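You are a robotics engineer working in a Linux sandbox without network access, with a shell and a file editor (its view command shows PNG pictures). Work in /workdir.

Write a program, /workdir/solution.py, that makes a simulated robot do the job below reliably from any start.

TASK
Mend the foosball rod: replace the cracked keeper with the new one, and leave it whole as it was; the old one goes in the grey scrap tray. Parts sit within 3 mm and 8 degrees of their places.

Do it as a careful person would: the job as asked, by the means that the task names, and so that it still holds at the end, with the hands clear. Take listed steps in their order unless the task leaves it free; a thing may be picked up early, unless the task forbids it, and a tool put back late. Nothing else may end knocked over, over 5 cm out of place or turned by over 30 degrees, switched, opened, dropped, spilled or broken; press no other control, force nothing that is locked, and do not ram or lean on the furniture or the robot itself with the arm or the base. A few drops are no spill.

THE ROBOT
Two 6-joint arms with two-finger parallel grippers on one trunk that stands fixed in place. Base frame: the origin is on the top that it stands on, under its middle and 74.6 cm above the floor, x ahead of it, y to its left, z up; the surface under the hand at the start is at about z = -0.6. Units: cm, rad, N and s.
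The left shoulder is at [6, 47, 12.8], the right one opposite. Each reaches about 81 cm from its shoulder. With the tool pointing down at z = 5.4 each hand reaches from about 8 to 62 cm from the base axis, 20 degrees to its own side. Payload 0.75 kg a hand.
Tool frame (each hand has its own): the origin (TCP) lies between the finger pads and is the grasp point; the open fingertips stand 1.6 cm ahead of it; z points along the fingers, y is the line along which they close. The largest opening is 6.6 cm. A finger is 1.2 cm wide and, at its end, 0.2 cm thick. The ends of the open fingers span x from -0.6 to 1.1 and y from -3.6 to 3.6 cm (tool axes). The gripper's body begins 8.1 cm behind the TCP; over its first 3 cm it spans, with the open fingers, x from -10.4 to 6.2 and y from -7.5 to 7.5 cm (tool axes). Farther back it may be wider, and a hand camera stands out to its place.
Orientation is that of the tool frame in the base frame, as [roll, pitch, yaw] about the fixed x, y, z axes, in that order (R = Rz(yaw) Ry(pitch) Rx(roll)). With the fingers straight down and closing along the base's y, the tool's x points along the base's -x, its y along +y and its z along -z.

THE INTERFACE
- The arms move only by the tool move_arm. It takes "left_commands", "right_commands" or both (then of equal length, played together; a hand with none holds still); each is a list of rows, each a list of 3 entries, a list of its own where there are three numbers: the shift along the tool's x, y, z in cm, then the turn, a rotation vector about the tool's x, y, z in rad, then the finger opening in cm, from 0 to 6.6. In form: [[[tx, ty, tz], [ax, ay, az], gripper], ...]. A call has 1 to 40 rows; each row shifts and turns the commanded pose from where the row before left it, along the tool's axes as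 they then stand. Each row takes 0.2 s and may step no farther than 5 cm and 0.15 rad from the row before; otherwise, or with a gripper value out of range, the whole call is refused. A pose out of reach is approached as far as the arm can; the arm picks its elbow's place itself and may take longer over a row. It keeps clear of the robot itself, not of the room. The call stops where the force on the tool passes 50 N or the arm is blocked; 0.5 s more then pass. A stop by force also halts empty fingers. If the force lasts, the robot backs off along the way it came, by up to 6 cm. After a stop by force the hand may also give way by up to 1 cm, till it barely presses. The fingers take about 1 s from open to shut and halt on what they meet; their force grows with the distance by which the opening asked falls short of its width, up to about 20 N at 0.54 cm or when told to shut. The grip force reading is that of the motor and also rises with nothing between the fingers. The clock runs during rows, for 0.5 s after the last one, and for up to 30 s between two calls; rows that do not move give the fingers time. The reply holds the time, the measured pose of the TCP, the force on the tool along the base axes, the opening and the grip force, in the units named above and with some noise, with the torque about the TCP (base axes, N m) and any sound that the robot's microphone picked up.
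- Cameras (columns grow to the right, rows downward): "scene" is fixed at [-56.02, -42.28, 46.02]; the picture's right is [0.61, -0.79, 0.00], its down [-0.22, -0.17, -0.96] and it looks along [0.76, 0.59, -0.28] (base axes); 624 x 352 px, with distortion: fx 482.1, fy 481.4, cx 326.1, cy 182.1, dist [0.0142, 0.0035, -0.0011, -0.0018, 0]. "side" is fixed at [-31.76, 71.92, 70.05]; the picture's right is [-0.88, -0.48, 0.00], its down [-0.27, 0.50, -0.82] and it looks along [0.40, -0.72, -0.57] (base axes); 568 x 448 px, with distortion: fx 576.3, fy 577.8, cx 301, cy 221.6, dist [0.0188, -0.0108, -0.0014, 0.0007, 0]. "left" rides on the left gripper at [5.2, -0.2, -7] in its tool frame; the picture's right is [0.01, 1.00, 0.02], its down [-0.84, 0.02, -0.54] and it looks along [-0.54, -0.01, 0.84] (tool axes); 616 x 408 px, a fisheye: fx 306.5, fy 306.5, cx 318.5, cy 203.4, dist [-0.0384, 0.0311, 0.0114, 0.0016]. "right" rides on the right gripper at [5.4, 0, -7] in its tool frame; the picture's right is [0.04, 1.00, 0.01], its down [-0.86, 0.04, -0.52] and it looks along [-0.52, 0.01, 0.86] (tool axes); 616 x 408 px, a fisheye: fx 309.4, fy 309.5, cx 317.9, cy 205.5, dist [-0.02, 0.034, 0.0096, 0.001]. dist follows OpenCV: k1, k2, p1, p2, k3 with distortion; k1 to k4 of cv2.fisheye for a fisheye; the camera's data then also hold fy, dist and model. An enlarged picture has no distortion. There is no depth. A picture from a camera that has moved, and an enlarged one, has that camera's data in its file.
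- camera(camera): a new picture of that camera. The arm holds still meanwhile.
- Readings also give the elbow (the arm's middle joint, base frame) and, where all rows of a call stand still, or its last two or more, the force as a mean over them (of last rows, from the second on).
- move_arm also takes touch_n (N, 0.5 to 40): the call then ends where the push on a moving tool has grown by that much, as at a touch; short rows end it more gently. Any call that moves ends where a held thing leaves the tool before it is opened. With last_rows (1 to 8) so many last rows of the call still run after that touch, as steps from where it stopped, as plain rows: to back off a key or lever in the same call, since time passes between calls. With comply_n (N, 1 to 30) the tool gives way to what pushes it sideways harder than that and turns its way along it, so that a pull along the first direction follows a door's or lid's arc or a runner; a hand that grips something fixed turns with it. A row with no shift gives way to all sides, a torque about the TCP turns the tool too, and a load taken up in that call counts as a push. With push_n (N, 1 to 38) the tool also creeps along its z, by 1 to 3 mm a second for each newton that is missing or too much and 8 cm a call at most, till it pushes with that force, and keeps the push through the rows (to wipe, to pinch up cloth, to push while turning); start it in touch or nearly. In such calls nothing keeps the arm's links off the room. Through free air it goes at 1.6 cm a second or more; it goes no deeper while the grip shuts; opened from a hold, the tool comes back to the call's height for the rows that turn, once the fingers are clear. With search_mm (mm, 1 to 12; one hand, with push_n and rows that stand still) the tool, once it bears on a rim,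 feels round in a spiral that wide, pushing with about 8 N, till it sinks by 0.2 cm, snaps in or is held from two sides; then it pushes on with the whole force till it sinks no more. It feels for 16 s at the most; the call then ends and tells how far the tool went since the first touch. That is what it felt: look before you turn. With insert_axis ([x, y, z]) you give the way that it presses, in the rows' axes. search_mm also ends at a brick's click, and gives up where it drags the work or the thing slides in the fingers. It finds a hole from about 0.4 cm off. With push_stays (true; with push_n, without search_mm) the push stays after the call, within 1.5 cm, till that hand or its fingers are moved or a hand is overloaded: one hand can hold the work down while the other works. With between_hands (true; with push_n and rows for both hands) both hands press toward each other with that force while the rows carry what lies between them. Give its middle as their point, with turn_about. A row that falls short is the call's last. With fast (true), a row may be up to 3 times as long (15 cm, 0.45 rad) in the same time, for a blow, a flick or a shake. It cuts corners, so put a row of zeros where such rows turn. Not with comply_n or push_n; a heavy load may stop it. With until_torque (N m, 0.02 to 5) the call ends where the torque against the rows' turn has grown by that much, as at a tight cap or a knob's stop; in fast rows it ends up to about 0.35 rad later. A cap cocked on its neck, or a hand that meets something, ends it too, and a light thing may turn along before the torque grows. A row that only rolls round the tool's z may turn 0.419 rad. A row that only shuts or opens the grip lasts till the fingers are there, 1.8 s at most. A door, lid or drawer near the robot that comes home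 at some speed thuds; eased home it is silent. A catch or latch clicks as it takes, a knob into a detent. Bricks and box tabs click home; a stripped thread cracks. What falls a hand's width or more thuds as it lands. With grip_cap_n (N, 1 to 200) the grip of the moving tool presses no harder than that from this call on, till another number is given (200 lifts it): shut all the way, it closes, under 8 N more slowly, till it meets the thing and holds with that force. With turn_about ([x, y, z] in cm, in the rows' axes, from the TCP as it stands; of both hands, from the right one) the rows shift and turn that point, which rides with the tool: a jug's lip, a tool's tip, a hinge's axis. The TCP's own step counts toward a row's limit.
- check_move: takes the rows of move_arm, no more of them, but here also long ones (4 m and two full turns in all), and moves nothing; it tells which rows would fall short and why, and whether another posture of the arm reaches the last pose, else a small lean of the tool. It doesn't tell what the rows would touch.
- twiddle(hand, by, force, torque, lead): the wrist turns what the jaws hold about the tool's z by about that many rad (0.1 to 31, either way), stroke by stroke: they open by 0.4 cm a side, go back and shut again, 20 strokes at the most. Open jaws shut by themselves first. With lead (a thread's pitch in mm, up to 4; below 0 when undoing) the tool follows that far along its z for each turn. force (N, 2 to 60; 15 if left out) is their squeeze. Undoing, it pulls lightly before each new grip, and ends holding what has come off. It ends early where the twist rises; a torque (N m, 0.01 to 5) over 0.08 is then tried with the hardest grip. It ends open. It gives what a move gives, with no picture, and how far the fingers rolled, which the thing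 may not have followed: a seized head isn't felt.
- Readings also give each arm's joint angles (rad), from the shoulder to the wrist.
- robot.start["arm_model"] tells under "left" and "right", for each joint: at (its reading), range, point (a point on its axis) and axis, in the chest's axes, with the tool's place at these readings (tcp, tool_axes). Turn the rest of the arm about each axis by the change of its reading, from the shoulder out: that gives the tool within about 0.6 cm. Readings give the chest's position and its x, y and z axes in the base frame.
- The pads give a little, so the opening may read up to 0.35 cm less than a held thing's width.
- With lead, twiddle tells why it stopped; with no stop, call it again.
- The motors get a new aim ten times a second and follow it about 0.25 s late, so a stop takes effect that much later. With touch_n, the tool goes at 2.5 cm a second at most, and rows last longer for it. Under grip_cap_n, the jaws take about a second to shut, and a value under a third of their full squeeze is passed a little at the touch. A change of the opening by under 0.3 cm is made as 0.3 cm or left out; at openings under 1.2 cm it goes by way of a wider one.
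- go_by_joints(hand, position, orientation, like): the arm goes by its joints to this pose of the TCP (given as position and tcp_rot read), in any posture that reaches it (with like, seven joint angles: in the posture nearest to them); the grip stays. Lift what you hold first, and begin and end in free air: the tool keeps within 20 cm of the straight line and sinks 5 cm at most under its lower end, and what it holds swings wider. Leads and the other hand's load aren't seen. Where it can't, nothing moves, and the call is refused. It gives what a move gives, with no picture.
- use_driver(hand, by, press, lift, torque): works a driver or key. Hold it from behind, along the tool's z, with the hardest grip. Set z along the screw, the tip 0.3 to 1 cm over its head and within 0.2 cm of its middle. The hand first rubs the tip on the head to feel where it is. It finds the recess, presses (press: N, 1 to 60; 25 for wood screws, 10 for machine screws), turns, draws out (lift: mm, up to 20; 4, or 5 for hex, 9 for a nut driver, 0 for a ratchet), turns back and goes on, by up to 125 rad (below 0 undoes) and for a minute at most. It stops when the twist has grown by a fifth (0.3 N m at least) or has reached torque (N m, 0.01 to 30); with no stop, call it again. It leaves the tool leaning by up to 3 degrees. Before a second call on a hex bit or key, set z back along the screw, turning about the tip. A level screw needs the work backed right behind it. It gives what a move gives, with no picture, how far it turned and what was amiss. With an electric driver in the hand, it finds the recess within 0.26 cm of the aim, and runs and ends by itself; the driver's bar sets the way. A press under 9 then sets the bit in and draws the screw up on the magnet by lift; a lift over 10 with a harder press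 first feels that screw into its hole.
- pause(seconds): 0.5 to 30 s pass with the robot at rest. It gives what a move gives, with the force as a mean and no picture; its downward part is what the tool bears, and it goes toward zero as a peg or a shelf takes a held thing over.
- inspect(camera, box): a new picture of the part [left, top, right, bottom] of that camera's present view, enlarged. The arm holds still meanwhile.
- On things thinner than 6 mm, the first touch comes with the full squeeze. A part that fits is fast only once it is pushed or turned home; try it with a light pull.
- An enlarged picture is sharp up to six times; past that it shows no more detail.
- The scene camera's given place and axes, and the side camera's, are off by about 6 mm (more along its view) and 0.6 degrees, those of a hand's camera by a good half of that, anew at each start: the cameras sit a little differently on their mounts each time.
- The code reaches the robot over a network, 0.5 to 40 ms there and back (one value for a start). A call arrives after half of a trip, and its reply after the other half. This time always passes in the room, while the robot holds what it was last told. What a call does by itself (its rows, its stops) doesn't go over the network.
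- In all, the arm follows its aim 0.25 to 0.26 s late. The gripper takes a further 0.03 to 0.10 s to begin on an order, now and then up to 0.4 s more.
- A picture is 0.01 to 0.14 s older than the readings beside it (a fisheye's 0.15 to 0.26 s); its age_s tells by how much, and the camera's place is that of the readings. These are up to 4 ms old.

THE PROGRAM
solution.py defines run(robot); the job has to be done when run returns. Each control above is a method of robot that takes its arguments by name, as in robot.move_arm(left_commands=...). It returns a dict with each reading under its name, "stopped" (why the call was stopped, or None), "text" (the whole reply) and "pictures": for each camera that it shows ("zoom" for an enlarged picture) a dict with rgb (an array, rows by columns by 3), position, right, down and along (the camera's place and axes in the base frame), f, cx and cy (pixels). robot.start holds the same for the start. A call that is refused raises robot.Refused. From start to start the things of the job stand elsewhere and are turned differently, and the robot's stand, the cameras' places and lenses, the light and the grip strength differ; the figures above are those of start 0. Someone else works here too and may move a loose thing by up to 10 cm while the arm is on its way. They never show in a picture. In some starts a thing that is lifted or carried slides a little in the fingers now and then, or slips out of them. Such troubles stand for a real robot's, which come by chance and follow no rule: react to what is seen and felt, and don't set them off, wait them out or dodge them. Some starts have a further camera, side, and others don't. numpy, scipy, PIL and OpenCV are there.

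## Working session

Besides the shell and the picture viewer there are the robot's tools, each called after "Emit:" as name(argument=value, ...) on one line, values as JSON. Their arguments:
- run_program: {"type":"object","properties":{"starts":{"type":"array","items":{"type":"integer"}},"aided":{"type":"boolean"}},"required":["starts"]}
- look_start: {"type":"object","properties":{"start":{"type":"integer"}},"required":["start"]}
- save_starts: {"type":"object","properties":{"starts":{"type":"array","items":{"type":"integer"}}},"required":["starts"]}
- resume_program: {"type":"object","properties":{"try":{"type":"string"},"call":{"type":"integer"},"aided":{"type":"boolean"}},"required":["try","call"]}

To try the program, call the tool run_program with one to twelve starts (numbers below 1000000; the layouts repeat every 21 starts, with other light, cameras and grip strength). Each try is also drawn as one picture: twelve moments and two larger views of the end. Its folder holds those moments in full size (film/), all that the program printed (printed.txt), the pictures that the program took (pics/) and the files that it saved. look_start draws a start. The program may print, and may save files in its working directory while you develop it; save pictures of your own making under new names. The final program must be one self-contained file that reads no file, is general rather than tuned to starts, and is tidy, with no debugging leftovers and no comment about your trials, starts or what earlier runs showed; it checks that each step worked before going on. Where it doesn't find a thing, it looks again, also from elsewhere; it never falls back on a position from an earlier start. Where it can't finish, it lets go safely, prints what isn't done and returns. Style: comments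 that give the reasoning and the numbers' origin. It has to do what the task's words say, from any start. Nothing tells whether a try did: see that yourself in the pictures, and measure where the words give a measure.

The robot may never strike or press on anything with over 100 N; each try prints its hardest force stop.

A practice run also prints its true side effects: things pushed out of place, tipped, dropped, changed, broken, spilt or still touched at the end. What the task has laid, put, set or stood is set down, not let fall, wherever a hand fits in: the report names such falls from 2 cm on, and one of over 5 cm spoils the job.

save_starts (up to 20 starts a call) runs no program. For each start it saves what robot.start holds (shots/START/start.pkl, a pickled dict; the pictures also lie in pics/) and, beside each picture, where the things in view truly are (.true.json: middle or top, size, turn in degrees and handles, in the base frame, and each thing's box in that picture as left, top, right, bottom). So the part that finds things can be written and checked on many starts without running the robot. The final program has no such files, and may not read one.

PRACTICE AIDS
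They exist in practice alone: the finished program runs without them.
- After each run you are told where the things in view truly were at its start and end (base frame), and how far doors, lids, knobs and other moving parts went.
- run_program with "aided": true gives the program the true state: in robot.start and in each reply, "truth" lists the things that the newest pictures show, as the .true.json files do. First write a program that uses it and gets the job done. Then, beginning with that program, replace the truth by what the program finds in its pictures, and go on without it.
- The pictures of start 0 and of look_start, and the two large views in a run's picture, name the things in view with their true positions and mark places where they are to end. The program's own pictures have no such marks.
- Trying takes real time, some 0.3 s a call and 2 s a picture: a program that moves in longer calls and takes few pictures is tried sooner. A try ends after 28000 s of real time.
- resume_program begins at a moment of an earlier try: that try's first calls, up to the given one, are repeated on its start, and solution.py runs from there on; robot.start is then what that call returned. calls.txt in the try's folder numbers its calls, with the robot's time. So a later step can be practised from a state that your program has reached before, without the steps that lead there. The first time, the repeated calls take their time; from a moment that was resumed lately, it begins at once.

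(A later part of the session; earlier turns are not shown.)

```bash
cd /workdir && wc -l src/*.py && cat tools/build.py && cat src/a_*.py src/b_*.py
```

```text
  179 src/a_geom.py
  135 src/b_things.py
  179 src/c_world.py
  235 src/d_vision.py
  274 src/e_arm.py
  127 src/f_eyes.py
  628 src/g_job.py
 1757 total
import glob,sys
def source(): return '\n\n\n'.join(open(f).read().strip('\n') for f in sorted(glob.glob('/workdir/src/[a-z]_*.py')))+'\n'
if __name__=='__main__':
    s=source();open('/workdir/dev/sol.py','w').write(s)
    if len(sys.argv)>1:
        if sys.argv[1]!='final': s+=''.join('\n\n'+open(f'/workdir/dev/{a}.py').read() for a in sys.argv[1:])
        open('/workdir/solution.py','w').write(s)
import functools
import itertools
from types import SimpleNamespace

import cv2
import numpy as np
from scipy.spatial import ConvexHull
from scipy.spatial.transform import Rotation

X, Y, Z = np.eye(3)
DEG = np.pi / 180


# ---------------------------------------------------------------------------
# Poses are 4 x 4 matrices; small motions are 6-vectors (shift in cm, turn in
# rad). These helpers also take stacks of them.
# ---------------------------------------------------------------------------

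def pose(axes=np.eye(3), place=(0, 0, 0)):
    result = np.zeros(np.broadcast_shapes(np.shape(axes)[:-2], np.shape(place)[:-1]) + (4, 4))
    result[..., :3, :3], result[..., :3, 3], result[..., 3, 3] = axes, place, 1
    return result


def shift(place):
    return pose(place=place)


def spin(vector):
    axes = Rotation.from_rotvec(np.array(vector, float).reshape(-1, 3)).as_matrix()
    return pose(axes.reshape(np.shape(vector) + (3,)))


def inv(frame):
    return np.linalg.inv(frame)


def apply(frame, points):
    return np.atleast_2d(points) @ frame[..., :3, :3].swapaxes(-1, -2) + frame[..., None, :3, 3]


def nudged(frame, motion):
    """The frame after a motion given in its own axes."""
    return frame @ shift(motion[..., :3]) @ spin(motion[..., 3:])


def offset(frame, other):
    """The motion, in the frame's own axes, that takes it to the other."""
    step = inv(frame) @ other
    turn = Rotation.from_matrix(step[..., :3, :3].reshape(-1, 3, 3)).as_rotvec()
    return np.concatenate([step[..., :3, 3], turn.reshape(step.shape[:-2] + (3,))], axis=-1)


def adjoint(frame):
    """Maps a small motion in the frame's axes to the same motion in its parent's."""
    result = np.zeros((6, 6))
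    result[:3, :3] = result[3:, 3:] = frame[:3, :3]
    result[:3, 3:] = np.cross(frame[:3, 3], frame[:3, :3].T).T
    return result


def length(vectors):
    return np.sqrt(np.einsum("...i,...i", vectors, vectors))


def unit(vectors):
    return vectors / (length(vectors)[..., None] + 1e-12)


# ---------------------------------------------------------------------------
# Shapes: unions of convex solids. Their edges are matched to the pictures, and
# the arms keep clear of them.
# ---------------------------------------------------------------------------

BOUNDS = unit(np.array([d for d in itertools.product((-1., 0., 1.), repeat=3) if any(d)]))


class Solid:
    """The convex hull of some points, in one colour (None: it isn't matched)."""

    def __init__(self, points, colour=None):
        hull = ConvexHull(points)
        self.colour = colour
        self.corners, self.facets = hull.points[hull.vertices], hull.points[hull.simplices]
        self.middle = (self.corners.min(0) + self.corners.max(0)) / 2
        self.radius = length(self.corners - self.middle).max()
        self.planes = np.unique(hull.equations.round(6), axis=0)
        few = self.planes[:, :3] if len(self.planes) < len(BOUNDS) else BOUNDS
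        self.normals = np.unique(np.vstack([BOUNDS, few]).round(4), axis=0)
        self.bounds = (self.corners @ self.normals.T).max(0)
        face, side = np.nonzero(hull.neighbors > np.arange(len(hull.neighbors))[:, None])
        # An edge is its two ends and the normals of the two faces that meet there.
        edges = np.stack([hull.points[hull.simplices[face, (side + 1) % 3]],
                          hull.points[hull.simplices[face, (side + 2) % 3]],
                          hull.equations[face, :3],
                          hull.equations[hull.neighbors[face, side], :3]], axis=1)
        self.edges = edges[length(edges[:, 2] - edges[:, 3]) > 1e-4]

    def entry(self, eye, rays):
        """How far each unit ray from the eye runs before it enters (inf: it misses)."""
        result = np.full(len(rays), np.inf)
        way = self.middle - eye
        near = way @ way - (rays @ way) ** 2 < self.radius ** 2
        if near.any():
            # Shrunk by 0.04 mm, so that a solid doesn't hide its own outline.
            height = self.planes[:, :3] @ eye + self.planes[:, 3] + 0.004
            rate = rays[near] @ self.planes[:, :3].T + 1e-12
            first = np.where(rate < 0, -height / rate, -np.inf).max(1)
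            last = np.where(rate > 0, -height / rate, np.inf).min(1)
            result[near] = np.where((first < last) & (first > 0), first, np.inf)
        return result

    def distance(self, points):
        """A lower bound on the points' distance from the solid; below 0 inside."""
        return (points @ self.normals.T - self.bounds).max(-1)


def block(xs, ys, zs, colour=None, cut=0.0, bevel=0.0):
    """A box with its upright edges cut off and its top and bottom bevelled."""
    points = []
    for z, inset in (zs[0], bevel), (zs[0] + bevel, 0), (zs[1] - bevel, 0), (zs[1], bevel):
        corner = max(cut - 0.59 * inset, 0)  # 0.59 = 2 - sqrt(2), for a cut at 45 degrees
        for x, sx in (xs[0] + inset, 1), (xs[1] - inset, -1):
            for y, sy in (ys[0] + inset, 1), (ys[1] - inset, -1):
                points += [(x + sx * corner, y, z), (x, y + sy * corner, z)]
    return Solid(points, colour)


def ring(axis, height, radius, sides=36, middle=(0, 0, 0)):
    angles = np.arange(sides)[:, None] * 2 * np.pi / sides
    across = np.cos(angles) * np.roll(axis, 1) + np.sin(angles) * np.roll(axis, 2)
    return np.asarray(middle) + height * axis + radius * across


def turned(axis, profile, colour=None, sides=36, middle=(0, 0, 0)):
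    """A solid of revolution; the profile lists (height, radius)."""
    return Solid(np.vstack([ring(axis, h, r, sides, middle) for h, r in profile]), colour)


def ball(middle, radius, colour):
    angles = np.linspace(0.1, np.pi - 0.1, 14)
    return turned(Z, zip(radius * np.cos(angles), radius * np.sin(angles)), colour, 24, middle)


def rim(points, normal):
    """A closed line on a face, such as a hole's mouth, in the form of edges."""
    normals = np.tile(normal, (len(points), 1))
    return np.stack([points, np.roll(points, 1, axis=0), normals, normals], axis=1)


class Shape:
    """A body's form: true to 0.2 mm, or only to a millimetre or two if it is rough."""

    def __init__(self, solids, rims=(), rough=False):
        self.solids, self.rough = solids, rough
        drawn = [s for s in solids if s.colour]
        self.edges = np.concatenate([np.zeros((0, 4, 3))] + [s.edges for s in drawn] + list(rims))
        self.colours = np.array([s.colour for s in drawn for _ in s.edges]
                                + [PLAIN for line in rims for _ in line], int)
        self.middles = np.array([s.middle for s in drawn for _ in s.edges]
                                + [line[:, 0].mean(0) for line in rims for _ in line])
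        # Facets of round parts meet at under 20 degrees and draw no line; rims do.
        bend = length(self.edges[:, 2] - self.edges[:, 3])
        self.sharp = (bend > 20 * DEG) | (bend == 0)
        self.corners = np.vstack([s.corners for s in solids])

    def skin(self):
        """Points to test for clearance: 0.8 cm apart on the edges, and on the faces
        still so close that the rod, 1.6 cm thick, can't pass between them."""
        def thinned(points, cell):
            points = points[np.argsort(-length(points - points.mean(0)))]
            return points[np.unique((points / cell).round(), axis=0, return_index=True)[1]]
        shares = np.array([(a, b, 12 - a - b) for a in range(1, 11) for b in range(1, 12 - a)]) / 12
        edges = np.vstack([np.linspace(a, b, 2 + int(length(a - b)))
                           for solid in self.solids for a, b in solid.edges[:, :2]])
        faces = np.vstack([(shares @ solid.facets).reshape(-1, 3) for solid in self.solids])
        edges, faces = thinned(edges, 0.8), thinned(faces, 1.3)
        return np.vstack([edges, faces[length(faces[:, None] - edges).min(1) > 0.8]])
# ---------------------------------------------------------------------------
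# The things. Sizes are in cm, measured on enlarged pictures from several sides.
# The stand's frame lies on the rod's axis in the middle of the keeper's seat,
# with x toward the bumper, y the way the pin goes in, and z up.
# ---------------------------------------------------------------------------

PLAIN, RED, FADED, YELLOW, BLUE, BLACK, PALE = range(1, 8)
TABLE = -10.0
ROD_END = 12.9


def keeper_shape(shirt):
    """Origin in the middle of the bore, which runs along x; z points to the head."""
    return Shape(
        [block((-1.8, 1.8), (-1.4, 1.4), (-2.65, 1.95), shirt, 0.3, 0.3),
         turned(Z, [(1.95, 0.6), (2.6, 0.6)], shirt, 24),
         ball((0, 0, 3.34), 1.15, shirt),
         block((-1.4, 1.4), (-1.05, 1.05), (-4.6, -2.68), PALE, 0.3, 0.25),
         turned(Z, [(-7.25, 0.62), (-4.6, 0.62)], shirt, 24, (-0.55, 0, 0)),
         turned(Z, [(-7.25, 0.62), (-4.6, 0.62)], shirt, 24, (0.55, 0, 0)),
         block((-1.2, 1.2), (-1.0, 1.0), (-8.65, -7.25), BLACK, 0.2, 0.2)],
        [rim(ring(X, side * 1.8, 0.84), side * X) for side in (-1, 1)]
        + [rim(ring(Y, side * 1.4, 0.43), side * Y) for side in (-1, 1)])


def tray_shape(long, wide):
    """Origin on the table under its middle; x runs along it. Its size varies."""
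    x, y, z, wall = 8.6 * long, 6.05 * wide, 3.55, 0.3
    return Shape([block((-x, x), sorted((s * y, s * (y - wall))), (0, z), PALE) for s in (-1, 1)]
                 + [block(sorted((s * x, s * (x - wall))), (-y, y), (0, z), PALE) for s in (-1, 1)]
                 + [block((wall - x, x - wall), (wall - y, y - wall), (0, 0.4))], rough=True)


@functools.lru_cache(maxsize=None)
def hand_shape(gap):
    """The gripper in tool axes. Only the fingers' ends are matched to pictures."""
    def finger(side, sections, colour=None):
        return Solid([(x, side * (gap / 2 + y), z) for z, xs, ys in sections
                      for x in xs for y in ys], colour)
    end = [(1.6, (-0.17, 0.85), (0.02, 0.18)), (-3.2, (-1.8, 1.8), (0.45, 2.3))]
    # The root overlaps the end, and so hides the seam between them.
    root = [(-2.9, (-1.8, 1.8), (0.4, 2.3)), (-5.5, (-2.7, 2.5), (0.4, 2.6)),
            (-8.1, (-2.2, 2.2), (0.4, 2.6))]
    return Shape([finger(side, end, BLACK) for side in (-1, 1)]
                 + [finger(side, root) for side in (-1, 1)]
                 + [block((-2.8, 2.8), (-7.5, 7.5), (-11.3, -8.1)),  # rail
                    block((-10.4, -3), (-2.4, 2.4), (-15, -9.8)),  # housing on its back
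                    block((3, 6.2), (-1.2, 1.2), (-9.5, -7.6)),  # camera
                    block((-3, 3), (-3, 3), (-22.5, -11.3))])  # motors, up to the wrist


STAND = Shape([
    block((-20.45, -9.5), (-5.0, 5.0), (-10, -9.4), BLUE, 0.3),  # plate
    block((-17.15, -12.85), (-1.8, 1.8), (-9.8, -1.65), BLUE, 0.3, 0.3),  # column
    block((-17.5, -12.5), (-2.6, 2.6), (-1.95, -0.1), BLUE, 0.3, 0.3),  # clamp
    block((-17.5, -12.5), (-2.6, 2.6), (0.1, 1.95), BLUE, 0.3, 0.3),
    turned(X, [(-4.6, 1.29), (-4.4, 1.49), (-2.03, 1.49), (-1.83, 1.29)], BLACK),  # collar
    turned(X, [(-24, 0.79), (ROD_END, 0.79)]),  # the rod mirrors the room and has no sure edge
    turned(X, [(-34, 1.9), (-23, 1.9)], sides=12)])  # handle
# The pin's origin is in the middle of its head, the bumper's in its own middle;
# both go home along their own -x, as the keeper does.
PIN = Shape([turned(X, [(-0.8, 0.84), (-0.69, 0.95), (0.69, 0.95), (0.8, 0.84)], YELLOW, 8),
             turned(X, [(-1.3, 0.39), (-0.8, 0.39)], PLAIN, 24),
             turned(X, [(-3.5, 0.13), (-2.9, 0.3), (-0.8, 0.3)], PLAIN, 24)])
BUMPER = Shape([turned(X, [(-1.69, 1.59), (1.44, 1.59), (1.69, 1.34)], BLACK)],
               [rim(ring(X, -1.69, 1.05), -X)])
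# The robot's own post, in the base frame: foot, collar, hub, and a pole that leans back.
# The sizes are those at which check_move says that the hand would meet it.
POST = Shape([turned(Z, [(-1, 5.1), (5.7, 5.1)], sides=16),
              turned(Z, [(5.7, 3.55), (8.8, 3.55)], sides=16),
              block((-2.25, 2.25), (-2.25, 2.25), (8.8, 10.3)),
              Solid(np.vstack([ring(Z, z, 1.55, 12, (0.15 - 0.35 * (z - 10), 0, 0))
                               for z in (10, 45)]))])
# The leaflet is an A3 sheet that leans back; its origin is the middle of its foot.
LEAN = spin(-27 * DEG * X)
LEAFLET = Shape([Solid(apply(LEAN, block((-21, 21), (0, 0.2), (0, 29.7)).corners), PALE)],
                rough=True)
FOREARM = Shape([block((-3.4, 3.4), (-3.4, 3.4), (0, 12)), block((-2, 2), (-2, 2), (12, 32))])


def turns(axis, degrees):
    return spin(np.outer(degrees, axis) * DEG)


def combined(*stacks):
    """Every product of one pose from each stack."""
    return functools.reduce(lambda a, b: (a.reshape(-1, 1, 4, 4) @ b).reshape(-1, 4, 4), stacks)


def grasps(closings, depth):
    """Tool poses in a part's frame: from its +z, tilted about the closing line, with
    the hand either way round. The pads meet the part so far beyond the TCP."""
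    return combined(closings, turns(Y, range(-90, 91, 10)), turns(Z, [0, 180]),
                    spin(np.pi * X) @ shift((-0.2, 0, -depth)))


def resting(height, turn, yaws):
    return shift((TABLE + height) * Z) @ turns(Z, yaws) @ turn


def keeper_part(shirt):
    # One that lies on its chest or back is taken by its sides, below the bore, and
    # one that stands in a tight place by its head.
    closings = np.array([pose(), shift(-1.7 * Z) @ spin(90 * DEG * Z),
                         *shift(3.34 * Z) @ turns(Z, range(0, 180, 30))])
    return SimpleNamespace(
        shape=keeper_shape(shirt), seat=pose(), stroke=ROD_END + 1.8, run_up=1.2, bite=3.0,
        alike=turns(Z, [0, 180]), grasps=grasps(closings[:1], 0.6), holds=grasps(closings, 0.6),
        rests=[resting(8.65, pose(), range(0, 360, 30)),
               resting(1.4, spin(90 * DEG * X), range(0, 360, 12)),
               resting(1.8, spin(90 * DEG * Y), range(0, 360, 12))])


# The pin is held by two of its flats: in the pads' middle, where it can slide a little
# without falling, or, off the table, by their tips.
PIN_GRASPS = np.vstack([grasps(shift(x * X) @ turns(X, np.arange(22.5, 360, 45)), depth)
                        for x, depth in ((0.3, 0.65), (0, 1.05))])
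BUMPER_GRASPS = grasps(turns(X, range(0, 360, 30)), 0.5)
# A part has its seat on the stand, the stroke that frees it, the run-up in which it is
# lined up, the bite from which on it stays by itself, the turns that leave it alike,
# grasps that bear a push and holds that will do to carry it, and its ways to rest on
# the table, the one it is best taken from first.
PARTS = {
    "old": keeper_part(FADED),
    "new": keeper_part(RED),
    "pin": SimpleNamespace(
        shape=PIN, seat=shift(-2.32 * Y) @ spin(-90 * DEG * Z), stroke=2.6, run_up=0.6, bite=1.7,
        alike=turns(X, range(0, 360, 45)), grasps=PIN_GRASPS, holds=PIN_GRASPS,
        rests=[resting(0.88, spin(22.5 * DEG * X), range(0, 360, 20)),
               resting(0.8, spin(90 * DEG * Y), [0, 22])]),
    "bumper": SimpleNamespace(
        shape=BUMPER, seat=shift(12.56 * X), stroke=ROD_END - 10.87, run_up=1.2, bite=1.5,
        alike=turns(X, range(0, 360, 30)), grasps=BUMPER_GRASPS, holds=BUMPER_GRASPS,
        rests=[resting(1.59, pose(), range(0, 360, 20)), resting(1.69, spin(90 * DEG * Y), [0]),
               resting(1.69, spin(-90 * DEG * Y), [0])])}
```

```bash
cd /workdir && cat src/c_*.py src/d_*.py
```

```text
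# ---------------------------------------------------------------------------
# What is known of the room: a tree of frames under one Kalman filter.
# ---------------------------------------------------------------------------

HANDS = ("left", "right")
JOINTS = [0, 1, 3, 4, 5, 6]  # the third of the seven listed angles is no joint on this arm


def read_tool(reply, hand):
    axes = Rotation.from_euler("xyz", reply[hand + "_tcp_rot"]).as_matrix()
    return pose(axes, reply[hand + "_position"])


def read_camera(picture):
    axes = np.column_stack([picture["right"], picture["down"], picture["along"]])
    return pose(Rotation.from_matrix(axes).as_matrix(), picture["position"])


class Chain:
    """An arm's kinematics, for one posture or a stack of them."""

    def __init__(self, model, chest):
        self.at = np.array(model["at"])[JOINTS]
        self.low, self.high = np.array(model["range"])[JOINTS].T
        self.points = np.array(model["point"])[JOINTS] + chest
        self.axes = unit(np.array(model["axis"])[JOINTS])
        axes = Rotation.from_matrix(np.array(model["tool_axes"]).T).as_matrix()
        self.end = pose(axes, model["tcp"] + chest)

    def forward(self, angles):
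        """The tool's pose, and each joint's point and axis."""
        turns = shift(self.points) @ spin(self.axes * (angles - self.at)[..., None]) \
            @ shift(-self.points)
        links = np.stack(list(itertools.accumulate(np.moveaxis(turns, -3, 0), np.matmul)), -3)
        return (links[..., 5, :, :] @ self.end, (links @ shift(self.points))[..., :3, 3],
                (links[..., :3, :3] @ self.axes[:, :, None])[..., 0])

    def tool(self, angles):
        return self.forward(angles)[0]

    def rates(self, angles):
        """The tool's pose, and its motion in its own axes per radian of each joint."""
        tool, points, axes = self.forward(angles)
        sweep = np.cross(axes, tool[..., None, :3, 3] - points)
        both = np.concatenate([sweep @ tool[..., :3, :3], axes @ tool[..., :3, :3]], -1)
        return tool, both.swapaxes(-1, -2)

    def solve(self, goals, seed):
        """Angles for each goal, by damped Newton steps; nan where it is out of reach."""
        angles = np.broadcast_to(seed, goals.shape[:-2] + (6,)).copy()
        lever = np.repeat([1.0, 20.0], 3)  # turns count by the hand's length
        for _ in range(30):
            tool, rates = self.rates(angles)
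            miss, rates = offset(tool, goals) * lever, rates * lever[:, None]
            if np.abs(miss).max() < 1e-3:
                break
            back = rates.swapaxes(-1, -2)
            step = np.linalg.solve(back @ rates + 0.05 * np.eye(6), back @ miss[..., None])[..., 0]
            angles += step / np.maximum(np.abs(step).max(-1, keepdims=True) / 0.5, 1)
        angles = (angles + np.pi) % (2 * np.pi) - np.pi
        return np.where(length(miss)[..., None] < 0.02, angles, np.nan)

    def leeway(self, angles):
        """How far, in rad, a posture is from the joints' ends, from a stretched
        elbow and from a straight wrist, where the tool can't be steered well."""
        room = np.minimum(angles - self.low, self.high - angles).min(-1)
        return np.nan_to_num(np.min([room, angles[..., 2] - 0.3, angles[..., 4] - 0.15], 0), nan=-1)


def spread(cm, rad):
    return np.r_[np.broadcast_to(cm, 3), np.broadcast_to(rad, 3)]


class World:
    """Each frame has a pose in its parent and six error terms in the filter.

    A hand's frame hangs on its arm's, whose terms are the offsets between the
    joints' readings and their true angles. So every picture that shows a known
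    thing also calibrates the camera and the arm that took it.
    """

    def __init__(self, start):
        self.frames, self.covariance = {}, np.zeros((0, 0))
        self.chains, self.angles, self.offsets, self.mounts = {}, {}, {}, {}
        self.put("post", None, pose(), spread(0, 0), POST)
        for hand in HANDS:
            self.chains[hand] = Chain(start["arm_model"][hand], np.array(start["chest position"]))
            self.angles[hand] = np.array(start[hand + "_joint angles"])[JOINTS]
            self.offsets[hand] = np.zeros(6)
            self.mounts[hand] = inv(read_tool(start, hand)) @ read_camera(start["pictures"][hand])
            # Offsets of this size give the stated 2 to 6 degrees at the fingers.
            self.put(hand + " arm", None, pose(), [0.02, 0.025, 0.025, 0.035, 0.045, 0.035])
            self.put(hand, hand + " arm", pose(), spread(0.03, 0.002), hand_shape(6.6))
            self.put(hand + " eye", hand, self.mounts[hand], spread(0.3, 0.006))
            self.put(hand + " forearm", None, pose(), spread(0, 0), FOREARM)
            self.follow(hand, read_tool(start, hand))
        self.fixed = [camera for camera in start["pictures"] if camera not in HANDS]
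        for camera in self.fixed:  # stated: off by 6 mm, more along the view, and 0.6 degrees
            self.put(camera + " eye", None, read_camera(start["pictures"][camera]),
                     spread(0.8, 0.011))

    def put(self, name, parent, local, doubt, shape=None):
        """Sets a frame afresh, with these standard errors along its parent's axes."""
        if name not in self.frames:
            count = len(self.covariance)
            self.frames[name] = SimpleNamespace(terms=slice(count, count + 6), shape=None)
            self.covariance = np.pad(self.covariance, (0, 6))
        frame = self.frames[name]
        frame.parent, frame.local, frame.shape = parent, local, shape
        self.covariance[frame.terms] = self.covariance[:, frame.terms] = 0
        self.loosen(name, doubt)

    def loosen(self, name, doubt):
        frame = self.frames[name]
        axes = np.kron(np.eye(2), frame.local[:3, :3])
        self.covariance[frame.terms, frame.terms] += (axes.T * np.square(doubt)) @ axes

    def trace(self, name, trial=None):
        """A frame's pose in the base frame and its motion per error term."""
        if name is None:
            return pose(), np.zeros((6, len(self.covariance)))
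        frame = self.frames[name]
        above, rates = self.trace(frame.parent, trial)
        change = np.zeros(6) if trial is None else trial[frame.terms]
        if name.endswith(" arm"):
            hand = name.split()[0]
            local, own = self.chains[hand].rates(self.angles[hand] + self.offsets[hand] + change)
        else:
            local, own = nudged(frame.local, change), np.eye(6)
        rates = adjoint(inv(local)) @ rates
        rates[:, frame.terms] = own
        return above @ local, rates

    def between(self, origin, name, trial=None):
        """The same as trace, but as seen from another frame."""
        (first, first_rates), (second, rates) = self.trace(origin, trial), self.trace(name, trial)
        local = inv(first) @ second
        return local, rates - adjoint(inv(local)) @ first_rates

    def place(self, name, origin=None):
        return self.between(origin, name)[0]

    def doubt(self, name, origin):
        rates = self.between(origin, name)[1]
        return np.sqrt(np.abs(np.diag(rates @ self.covariance @ rates.T)))

    def attach(self, name, parent):
        """From now on the frame rides with this parent."""
        frame, mapping = self.frames[name], np.eye(len(self.covariance))
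        frame.local, mapping[frame.terms] = self.between(parent, name)
        frame.parent = parent
        self.covariance = mapping @ self.covariance @ mapping.T

    def accept(self, change, covariance):
        self.covariance = (covariance + covariance.T) / 2
        for name, frame in self.frames.items():
            if name.endswith(" arm"):
                self.offsets[name.split()[0]] += change[frame.terms]
            else:
                frame.local = nudged(frame.local, change[frame.terms])

    def follow(self, hand, reading, joints=None):
        """Takes in a new reading of the tool, which is steadier than the joints' own."""
        chain, frame = self.chains[hand], self.frames[hand]
        angles = chain.solve(reading, self.angles[hand] if joints is None else joints)
        # What the offsets don't explain (0.4 mm, 2 mrad) changes over half a radian.
        keep = np.exp(-length(angles - self.angles[hand]) / 0.5 - 0.005)
        frame.local = nudged(pose(), keep * offset(pose(), frame.local))
        self.covariance[frame.terms] *= keep
        self.covariance[:, frame.terms] *= keep
        self.loosen(hand, spread(0.04, 0.002) * np.sqrt(1 - keep ** 2))
        self.angles[hand] = angles
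        _, points, axes = chain.forward(angles + self.offsets[hand])
        back = unit(np.cross(axes[4], np.cross(points[2] - points[4], axes[4])))
        self.frames[hand + " forearm"].local = pose(
            np.column_stack([np.cross(axes[4], back), axes[4], back]), points[4])

    def bodies(self):
        return [name for name, frame in self.frames.items() if frame.shape]
# ---------------------------------------------------------------------------
# Seeing: a shape's outline is drawn where the filter expects it, and is moved
# onto the picture's edges, first by a search and then by least squares.
# ---------------------------------------------------------------------------

RANDOM = np.random.default_rng(0)


def ramp(values, zero, one):
    return np.clip((values - zero) / (one - zero), 0, 1)


class View:
    """An enlarged picture, which has no distortion, and maps made of it."""

    def __init__(self, camera, picture):
        self.eye = camera + " eye"
        self.f, self.centre = picture["f"], np.array([picture["cx"], picture["cy"]])
        self.rgb = cv2.GaussianBlur(picture["rgb"].astype(np.float32), (0, 0), 0.7)
        self.size = np.array(self.rgb.shape[1::-1])
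        # Soft classes from ratios of the channels, since light and cast differ.
        red, green, blue = np.moveaxis(self.rgb + 8, 2, 0)
        top = np.maximum(np.maximum(red, green), blue)
        low = np.minimum(np.minimum(red, green), blue)
        bright = top / np.percentile(top[::8, ::8], 85)
        self.colours = np.zeros((8,) + top.shape, np.float32)
        self.colours[RED] = ramp(green / red, 0.6, 0.43)
        self.colours[FADED] = ramp(green / red, 0.85, 0.6)
        self.colours[YELLOW] = ramp(blue / green, 0.55, 0.25) * ramp(green / red, 0.55, 0.7)
        self.colours[BLUE] = ramp(red / blue, 1.0, 0.75)
        self.colours[BLACK] = ramp(bright, 0.5, 0.27) * ramp(low / top, 0.4, 0.6)
        self.colours[PALE] = ramp(low / top, 0.55, 0.8) * ramp(bright, 0.25, 0.45)
        self.levels = {}

    def project(self, points):
        return points[..., :2] / np.maximum(points[..., 2:], 0.5) * self.f + self.centre

    def holds(self, pixels, margin=-3):
        return ((pixels >= -margin) & (pixels < self.size + margin)).all(-1)

    def flow(self, points):
        """Pixels that these points move per small motion in the camera's axes."""
        depth = points[:, 2, None, None]
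        slide = (np.eye(2, 3) - points[:, :2, None] / depth * Z) * self.f / depth
        return np.concatenate([slide, np.cross(points[:, None], slide)], 2)

    def level(self, step):
        """Edge directions and colours in cells of so many pixels, with an empty border."""
        if step not in self.levels:
            def coarse(layer):
                small = cv2.resize(layer, None, fx=1 / step, fy=1 / step,
                                   interpolation=cv2.INTER_AREA)
                return np.pad(cv2.GaussianBlur(small, (0, 0), 1.5), 1)
            dx, dy = cv2.Sobel(self.rgb, -1, 1, 0) / 8, cv2.Sobel(self.rgb, -1, 0, 1) / 8
            xx, yy, xy = (np.einsum("ijk,ijk->ij", *pair) for pair in ((dx, dx), (dy, dy), (dx, dy)))
            # Directions go by their double angle, so that clutter averages to nothing.
            norm = (xx + yy + 30) / min(step / 2 + 0.5, 3)
            self.levels[step] = (coarse((xx - yy) / norm), coarse(2 * xy / norm),
                                 np.array([coarse(layer) for layer in self.colours]))
        return self.levels[step]

    def likeness(self, line, pixels, step):
        """How well an outline fits at each of many sets of pixels: it should run
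        along edges, with its colour on the inside only."""
        cosine, sine, colours = self.level(step)
        rows, columns = cosine.shape

        def cells(inward):
            at = ((pixels + 0.5) / step + (1 - inward * line.normals)).astype(np.int32)
            return at[..., 1].clip(0, rows - 1) * columns + at[..., 0].clip(0, columns - 1)
        (nx, ny), on, layers = line.normals.T, cells(0), line.colours * rows * columns
        return (cosine.take(on) * (nx * nx - ny * ny) + sine.take(on) * 2 * nx * ny
                + colours.take(layers + cells(2)) - 0.7 * colours.take(layers + cells(-2))).mean(-1)

    def edges_near(self, line, reach):
        """Along each normal: where edges lie, in pixels, and how much each is believed."""
        steps = np.arange(-reach - 2.5, reach + 2.6, 0.5)
        rays = line.pixels[:, None] + steps[:, None] * line.normals[:, None]
        along = line.normals[:, None, ::-1] * (1, -1)
        profile = sum(cv2.remap(self.rgb, (rays + side * along).astype(np.float32), None,
                                cv2.INTER_LINEAR, borderMode=cv2.BORDER_REPLICATE)
                      for side in (-2, -1, 0, 1, 2)) / 5
        slope = length(profile[:, 6:-4] - profile[:, 4:-6])
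        slope = np.pad(slope, ((0, 0), (1, 1)), constant_values=1e3)
        before, slope, after = slope[:, :-2], slope[:, 1:-1], slope[:, 2:]
        peaks = (slope > before) & (slope >= after)
        places = steps[5:-5] + peaks * (before - after) / np.minimum(before + after - 2 * slope,
                                                                    -1e-6) / 4
        at = rays.round().astype(int).clip(0, self.size - 1)
        colour = self.colours[line.colours[:, None], at[..., 1], at[..., 0]]
        agrees = np.where(line.outer[:, None], ramp(colour[:, :-10] - 0.7 * colour[:, 10:],
                                                    -0.4, 0.5), 1)
        return places, peaks * agrees * slope ** 2 / (slope ** 2 + 8 ** 2), colour[:, len(steps) // 2 - 5]


def outline(world, view, names, trial=None, most=200, margin=-3, hiders=None):
    """Samples of the bodies' visible edges: points in the camera's frame, pixels,
    outward normals, colours, and whether they lie on a solid's silhouette."""
    camera, parts = world.trace(view.eye, trial)[0], []
    for number, name in enumerate(names):
        shape, local = world.frames[name].shape, inv(camera) @ world.trace(name, trial)[0]
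        facing = np.einsum("ik,ijk->ij", inv(local)[:3, 3] - shape.edges[:, 0],
                           shape.edges[:, 2:]) > 0
        outer = facing[:, 0] != facing[:, 1]
        shown = np.nonzero(outer | facing.all(1) & shape.sharp)[0]
        first, second = apply(local, shape.edges[shown, 0]), apply(local, shape.edges[shown, 1])
        spans = np.minimum(length(view.project(first) - view.project(second)), 900) + 1e-6
        ends = np.cumsum(spans)
        marks = np.arange(1, ends[-1], np.clip(ends[-1] / most, 2, 1600 / most))
        edge = np.searchsorted(ends, marks)
        way = (second - first)[edge]
        points = first[edge] + way * ((ends[edge] - marks) / spans[edge])[:, None]
        pixels = view.project(points)
        normals = unit(view.project(points + 0.01 * unit(way)) - pixels)[:, ::-1] * (1, -1)
        inner = view.project(points + 0.01 * unit(apply(local, shape.middles[shown[edge]]) - points))
        normals *= np.sign(((pixels - inner) * normals).sum(1, keepdims=True))
        seen = (points[:, 2] > 1) & view.holds(pixels, margin)
        parts.append([values[seen] for values in (
            np.full(len(edge), number), points, pixels, normals,
            shape.colours[shown[edge]], outer[shown[edge]])])
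    fields = [np.concatenate(values) for values in zip(*parts)]
    seen, rays, ranges = np.ones(len(fields[1]), bool), unit(fields[1]), length(fields[1])
    for name in hiders or world.bodies():
        eye = inv(world.trace(name, trial)[0]) @ camera
        for solid in world.frames[name].shape.solids:
            seen &= solid.entry(eye[:3, 3], rays @ eye[:3, :3].T) > ranges - 0.02
    labels = "bodies", "points", "pixels", "normals", "colours", "outer"
    return SimpleNamespace(**{label: values[seen] for label, values in zip(labels, fields)})


def silhouette(line, most=150):
    """At most so many of the line's outer samples."""
    chosen = np.nonzero(line.outer)[0]
    chosen = chosen[::len(chosen) // most + 1]
    return SimpleNamespace(**{label: values[chosen] for label, values in vars(line).items()})


def search(world, view, names):
    """Tries poses drawn from the filter's doubt, ever closer round the best ones,
    and returns the error terms that explain the winner."""
    line = silhouette(outline(world, view, names, margin=20))
    if len(line.points) < 15:
        return None
    local, rates = world.between(view.eye, names[0])
    doubt = rates @ world.covariance @ rates.T + 1e-10 * np.eye(6)
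    flow = (view.flow(line.points) @ adjoint(local)).reshape(-1, 6)
    metric = flow.T @ flow / len(flow)
    blur = np.sqrt(np.trace(metric @ doubt))
    if blur < 3:
        return np.zeros(len(world.covariance))
    points, trust = apply(inv(local), line.points), np.linalg.inv(doubt)
    tries = 1.5 * RANDOM.normal(size=(3000, 6)) @ np.linalg.cholesky(doubt).T
    # No cell is wider than a quarter of the doubt, nor so wide that the shape is lost.
    widest = min(blur / 4, length(line.pixels.std(0)) / 8)
    for step in [s for s in (8, 8, 4, 4, 2, 2) if s <= max(widest, 2)] + [1, 1]:
        scores = view.likeness(line, view.project(apply(nudged(local, tries), points)), step)
        best = tries[np.argsort(0.003 * ((tries @ trust) * tries).sum(1) - scores)[:40]]
        stir = np.linalg.cholesky(np.linalg.inv(trust + metric / (0.8 * step) ** 2))
        tries = np.vstack([best, np.repeat(best, 20, 0) + RANDOM.normal(size=(800, 6)) @ stir.T])
    return world.covariance @ rates.T @ trust @ best[0]


def match(world, view, names):
    """Fits a group of bodies to a picture without changing the world. Returns the
    fit, with each body's share of silhouette that lies on an edge, or None if
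    too little of them would show."""
    trial, first = search(world, view, names), world.frames[names[0]]
    if trial is None:
        return None
    for reach in 9, 5, 3:
        line = outline(world, view, names, trial)
        if line.outer.sum() < 15:
            return None
        places, beliefs, inside = view.edges_near(line, reach)
        flow = np.einsum("ni,nij->nj", line.normals, view.flow(line.points))
        rates, weights = np.zeros((len(flow), len(trial))), np.where(line.outer, 1.0, 0.5)
        for number, name in enumerate(names):
            local, motion = world.between(view.eye, name, trial)
            own = line.bodies == number
            rates[own] = flow[own] @ adjoint(local) @ motion
            # Neighbouring samples share their errors: a body counts for 20 at most.
            weights[own] *= min(0.2, 20 / max(own.sum(), 1))
        slop = np.hypot(0.7, (0.1 if first.shape.rough else 0.02) * view.f / line.points[:, 2:])
        targets = places + (rates @ trial)[:, None]
        for width in np.geomspace(reach / 2, reach / 5, 6):
            misses, scale = targets - (rates @ trial)[:, None], np.maximum(width, slop)
            shares = beliefs * np.exp(-0.5 * (misses / scale) ** 2)
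            shares *= weights[:, None] / (shares.sum(1, keepdims=True) + 0.1) / scale ** 2
            gain = np.eye(len(trial)) + world.covariance @ (rates.T * shares.sum(1)) @ rates
            trial = np.linalg.solve(gain, world.covariance @ (rates.T @ (shares * targets).sum(1)))
    hits = ramp((beliefs * (np.abs(misses) < 1.6 * slop)).max(1), 0.05, 0.3)
    groups = [line.outer & (line.bodies == number) for number in range(len(names))]
    tinted = line.outer & (line.colours != PLAIN)
    whole = outline(world, view, names, trial, margin=1e4, hiders=names)
    covariance = np.linalg.solve(gain, world.covariance)
    if first.shape.rough:  # it is placed, but mustn't calibrate anything else
        others = np.delete(np.arange(len(trial)), first.terms)
        trial[others] = 0
        covariance[np.ix_(others, others)] = world.covariance[np.ix_(others, others)]
    return SimpleNamespace(
        change=trial, covariance=covariance, line=line, shown=line.outer.sum() / whole.outer.sum(),
        quality=hits[line.outer].mean(), colour=(inside[tinted].sum() + 1) / (tinted.sum() + 2),
        shares={name: hits[own].mean() for name, own in zip(names, groups) if own.sum() >= 15})


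def guesses(world, view, names, rests, count):
    """Sweeps the first body, with what hangs on it, over the table in each of its
    ways to rest (poses in its parent), and returns the likeliest poses."""
    frame = world.frames[names[0]]
    parent, camera = world.place(frame.parent), world.place(view.eye, frame.parent)
    # Everything that either hand could reach, in steps of 0.6 cm.
    grid = np.mgrid[-14:40:0.6, -36:36:0.6, 0:1].reshape(3, -1).T
    grid = apply(inv(parent), grid) * (1, 1, 0)
    middles = apply(inv(camera), grid + rests[0][:3, 3])
    shown = (middles[:, 2] > 5) & view.holds(view.project(middles), 10)
    if not shown.any():
        return []
    step = int(np.clip(round(0.25 * view.f / np.median(middles[shown, 2])), 1, 8))
    grid, before, found = grid[shown], frame.local, []
    # An outline keeps its form over a patch that is small beside the camera's distance.
    patches = np.unique((grid - grid.min(0)) // (0.5 * np.median(middles[shown, 2])), axis=0,
                        return_inverse=True)[1].ravel()
    for patch, rest in itertools.product(range(patches.max() + 1), rests):
        places = grid[patches == patch]
        frame.local = shift(places.mean(0)) @ rest
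        line = silhouette(outline(world, view, names, None, 100, 1e4, names), 50 * len(names))
        if len(line.points) >= 10:
            moved = line.points + ((places - places.mean(0)) @ camera[:3, :3])[:, None]
            scores = view.likeness(line, view.project(moved.astype(np.float32)), step)
            found += [(scores[i], shift(places[i]) @ rest) for i in np.argsort(-scores)[:30]]
    frame.local, best = before, []
    for _, guess in sorted(found, key=lambda pair: -pair[0]):
        if len(best) < count and all(length(guess[:3, 3] - other[:3, 3]) > 3 for other in best):
            best.append(guess)
    return best
```

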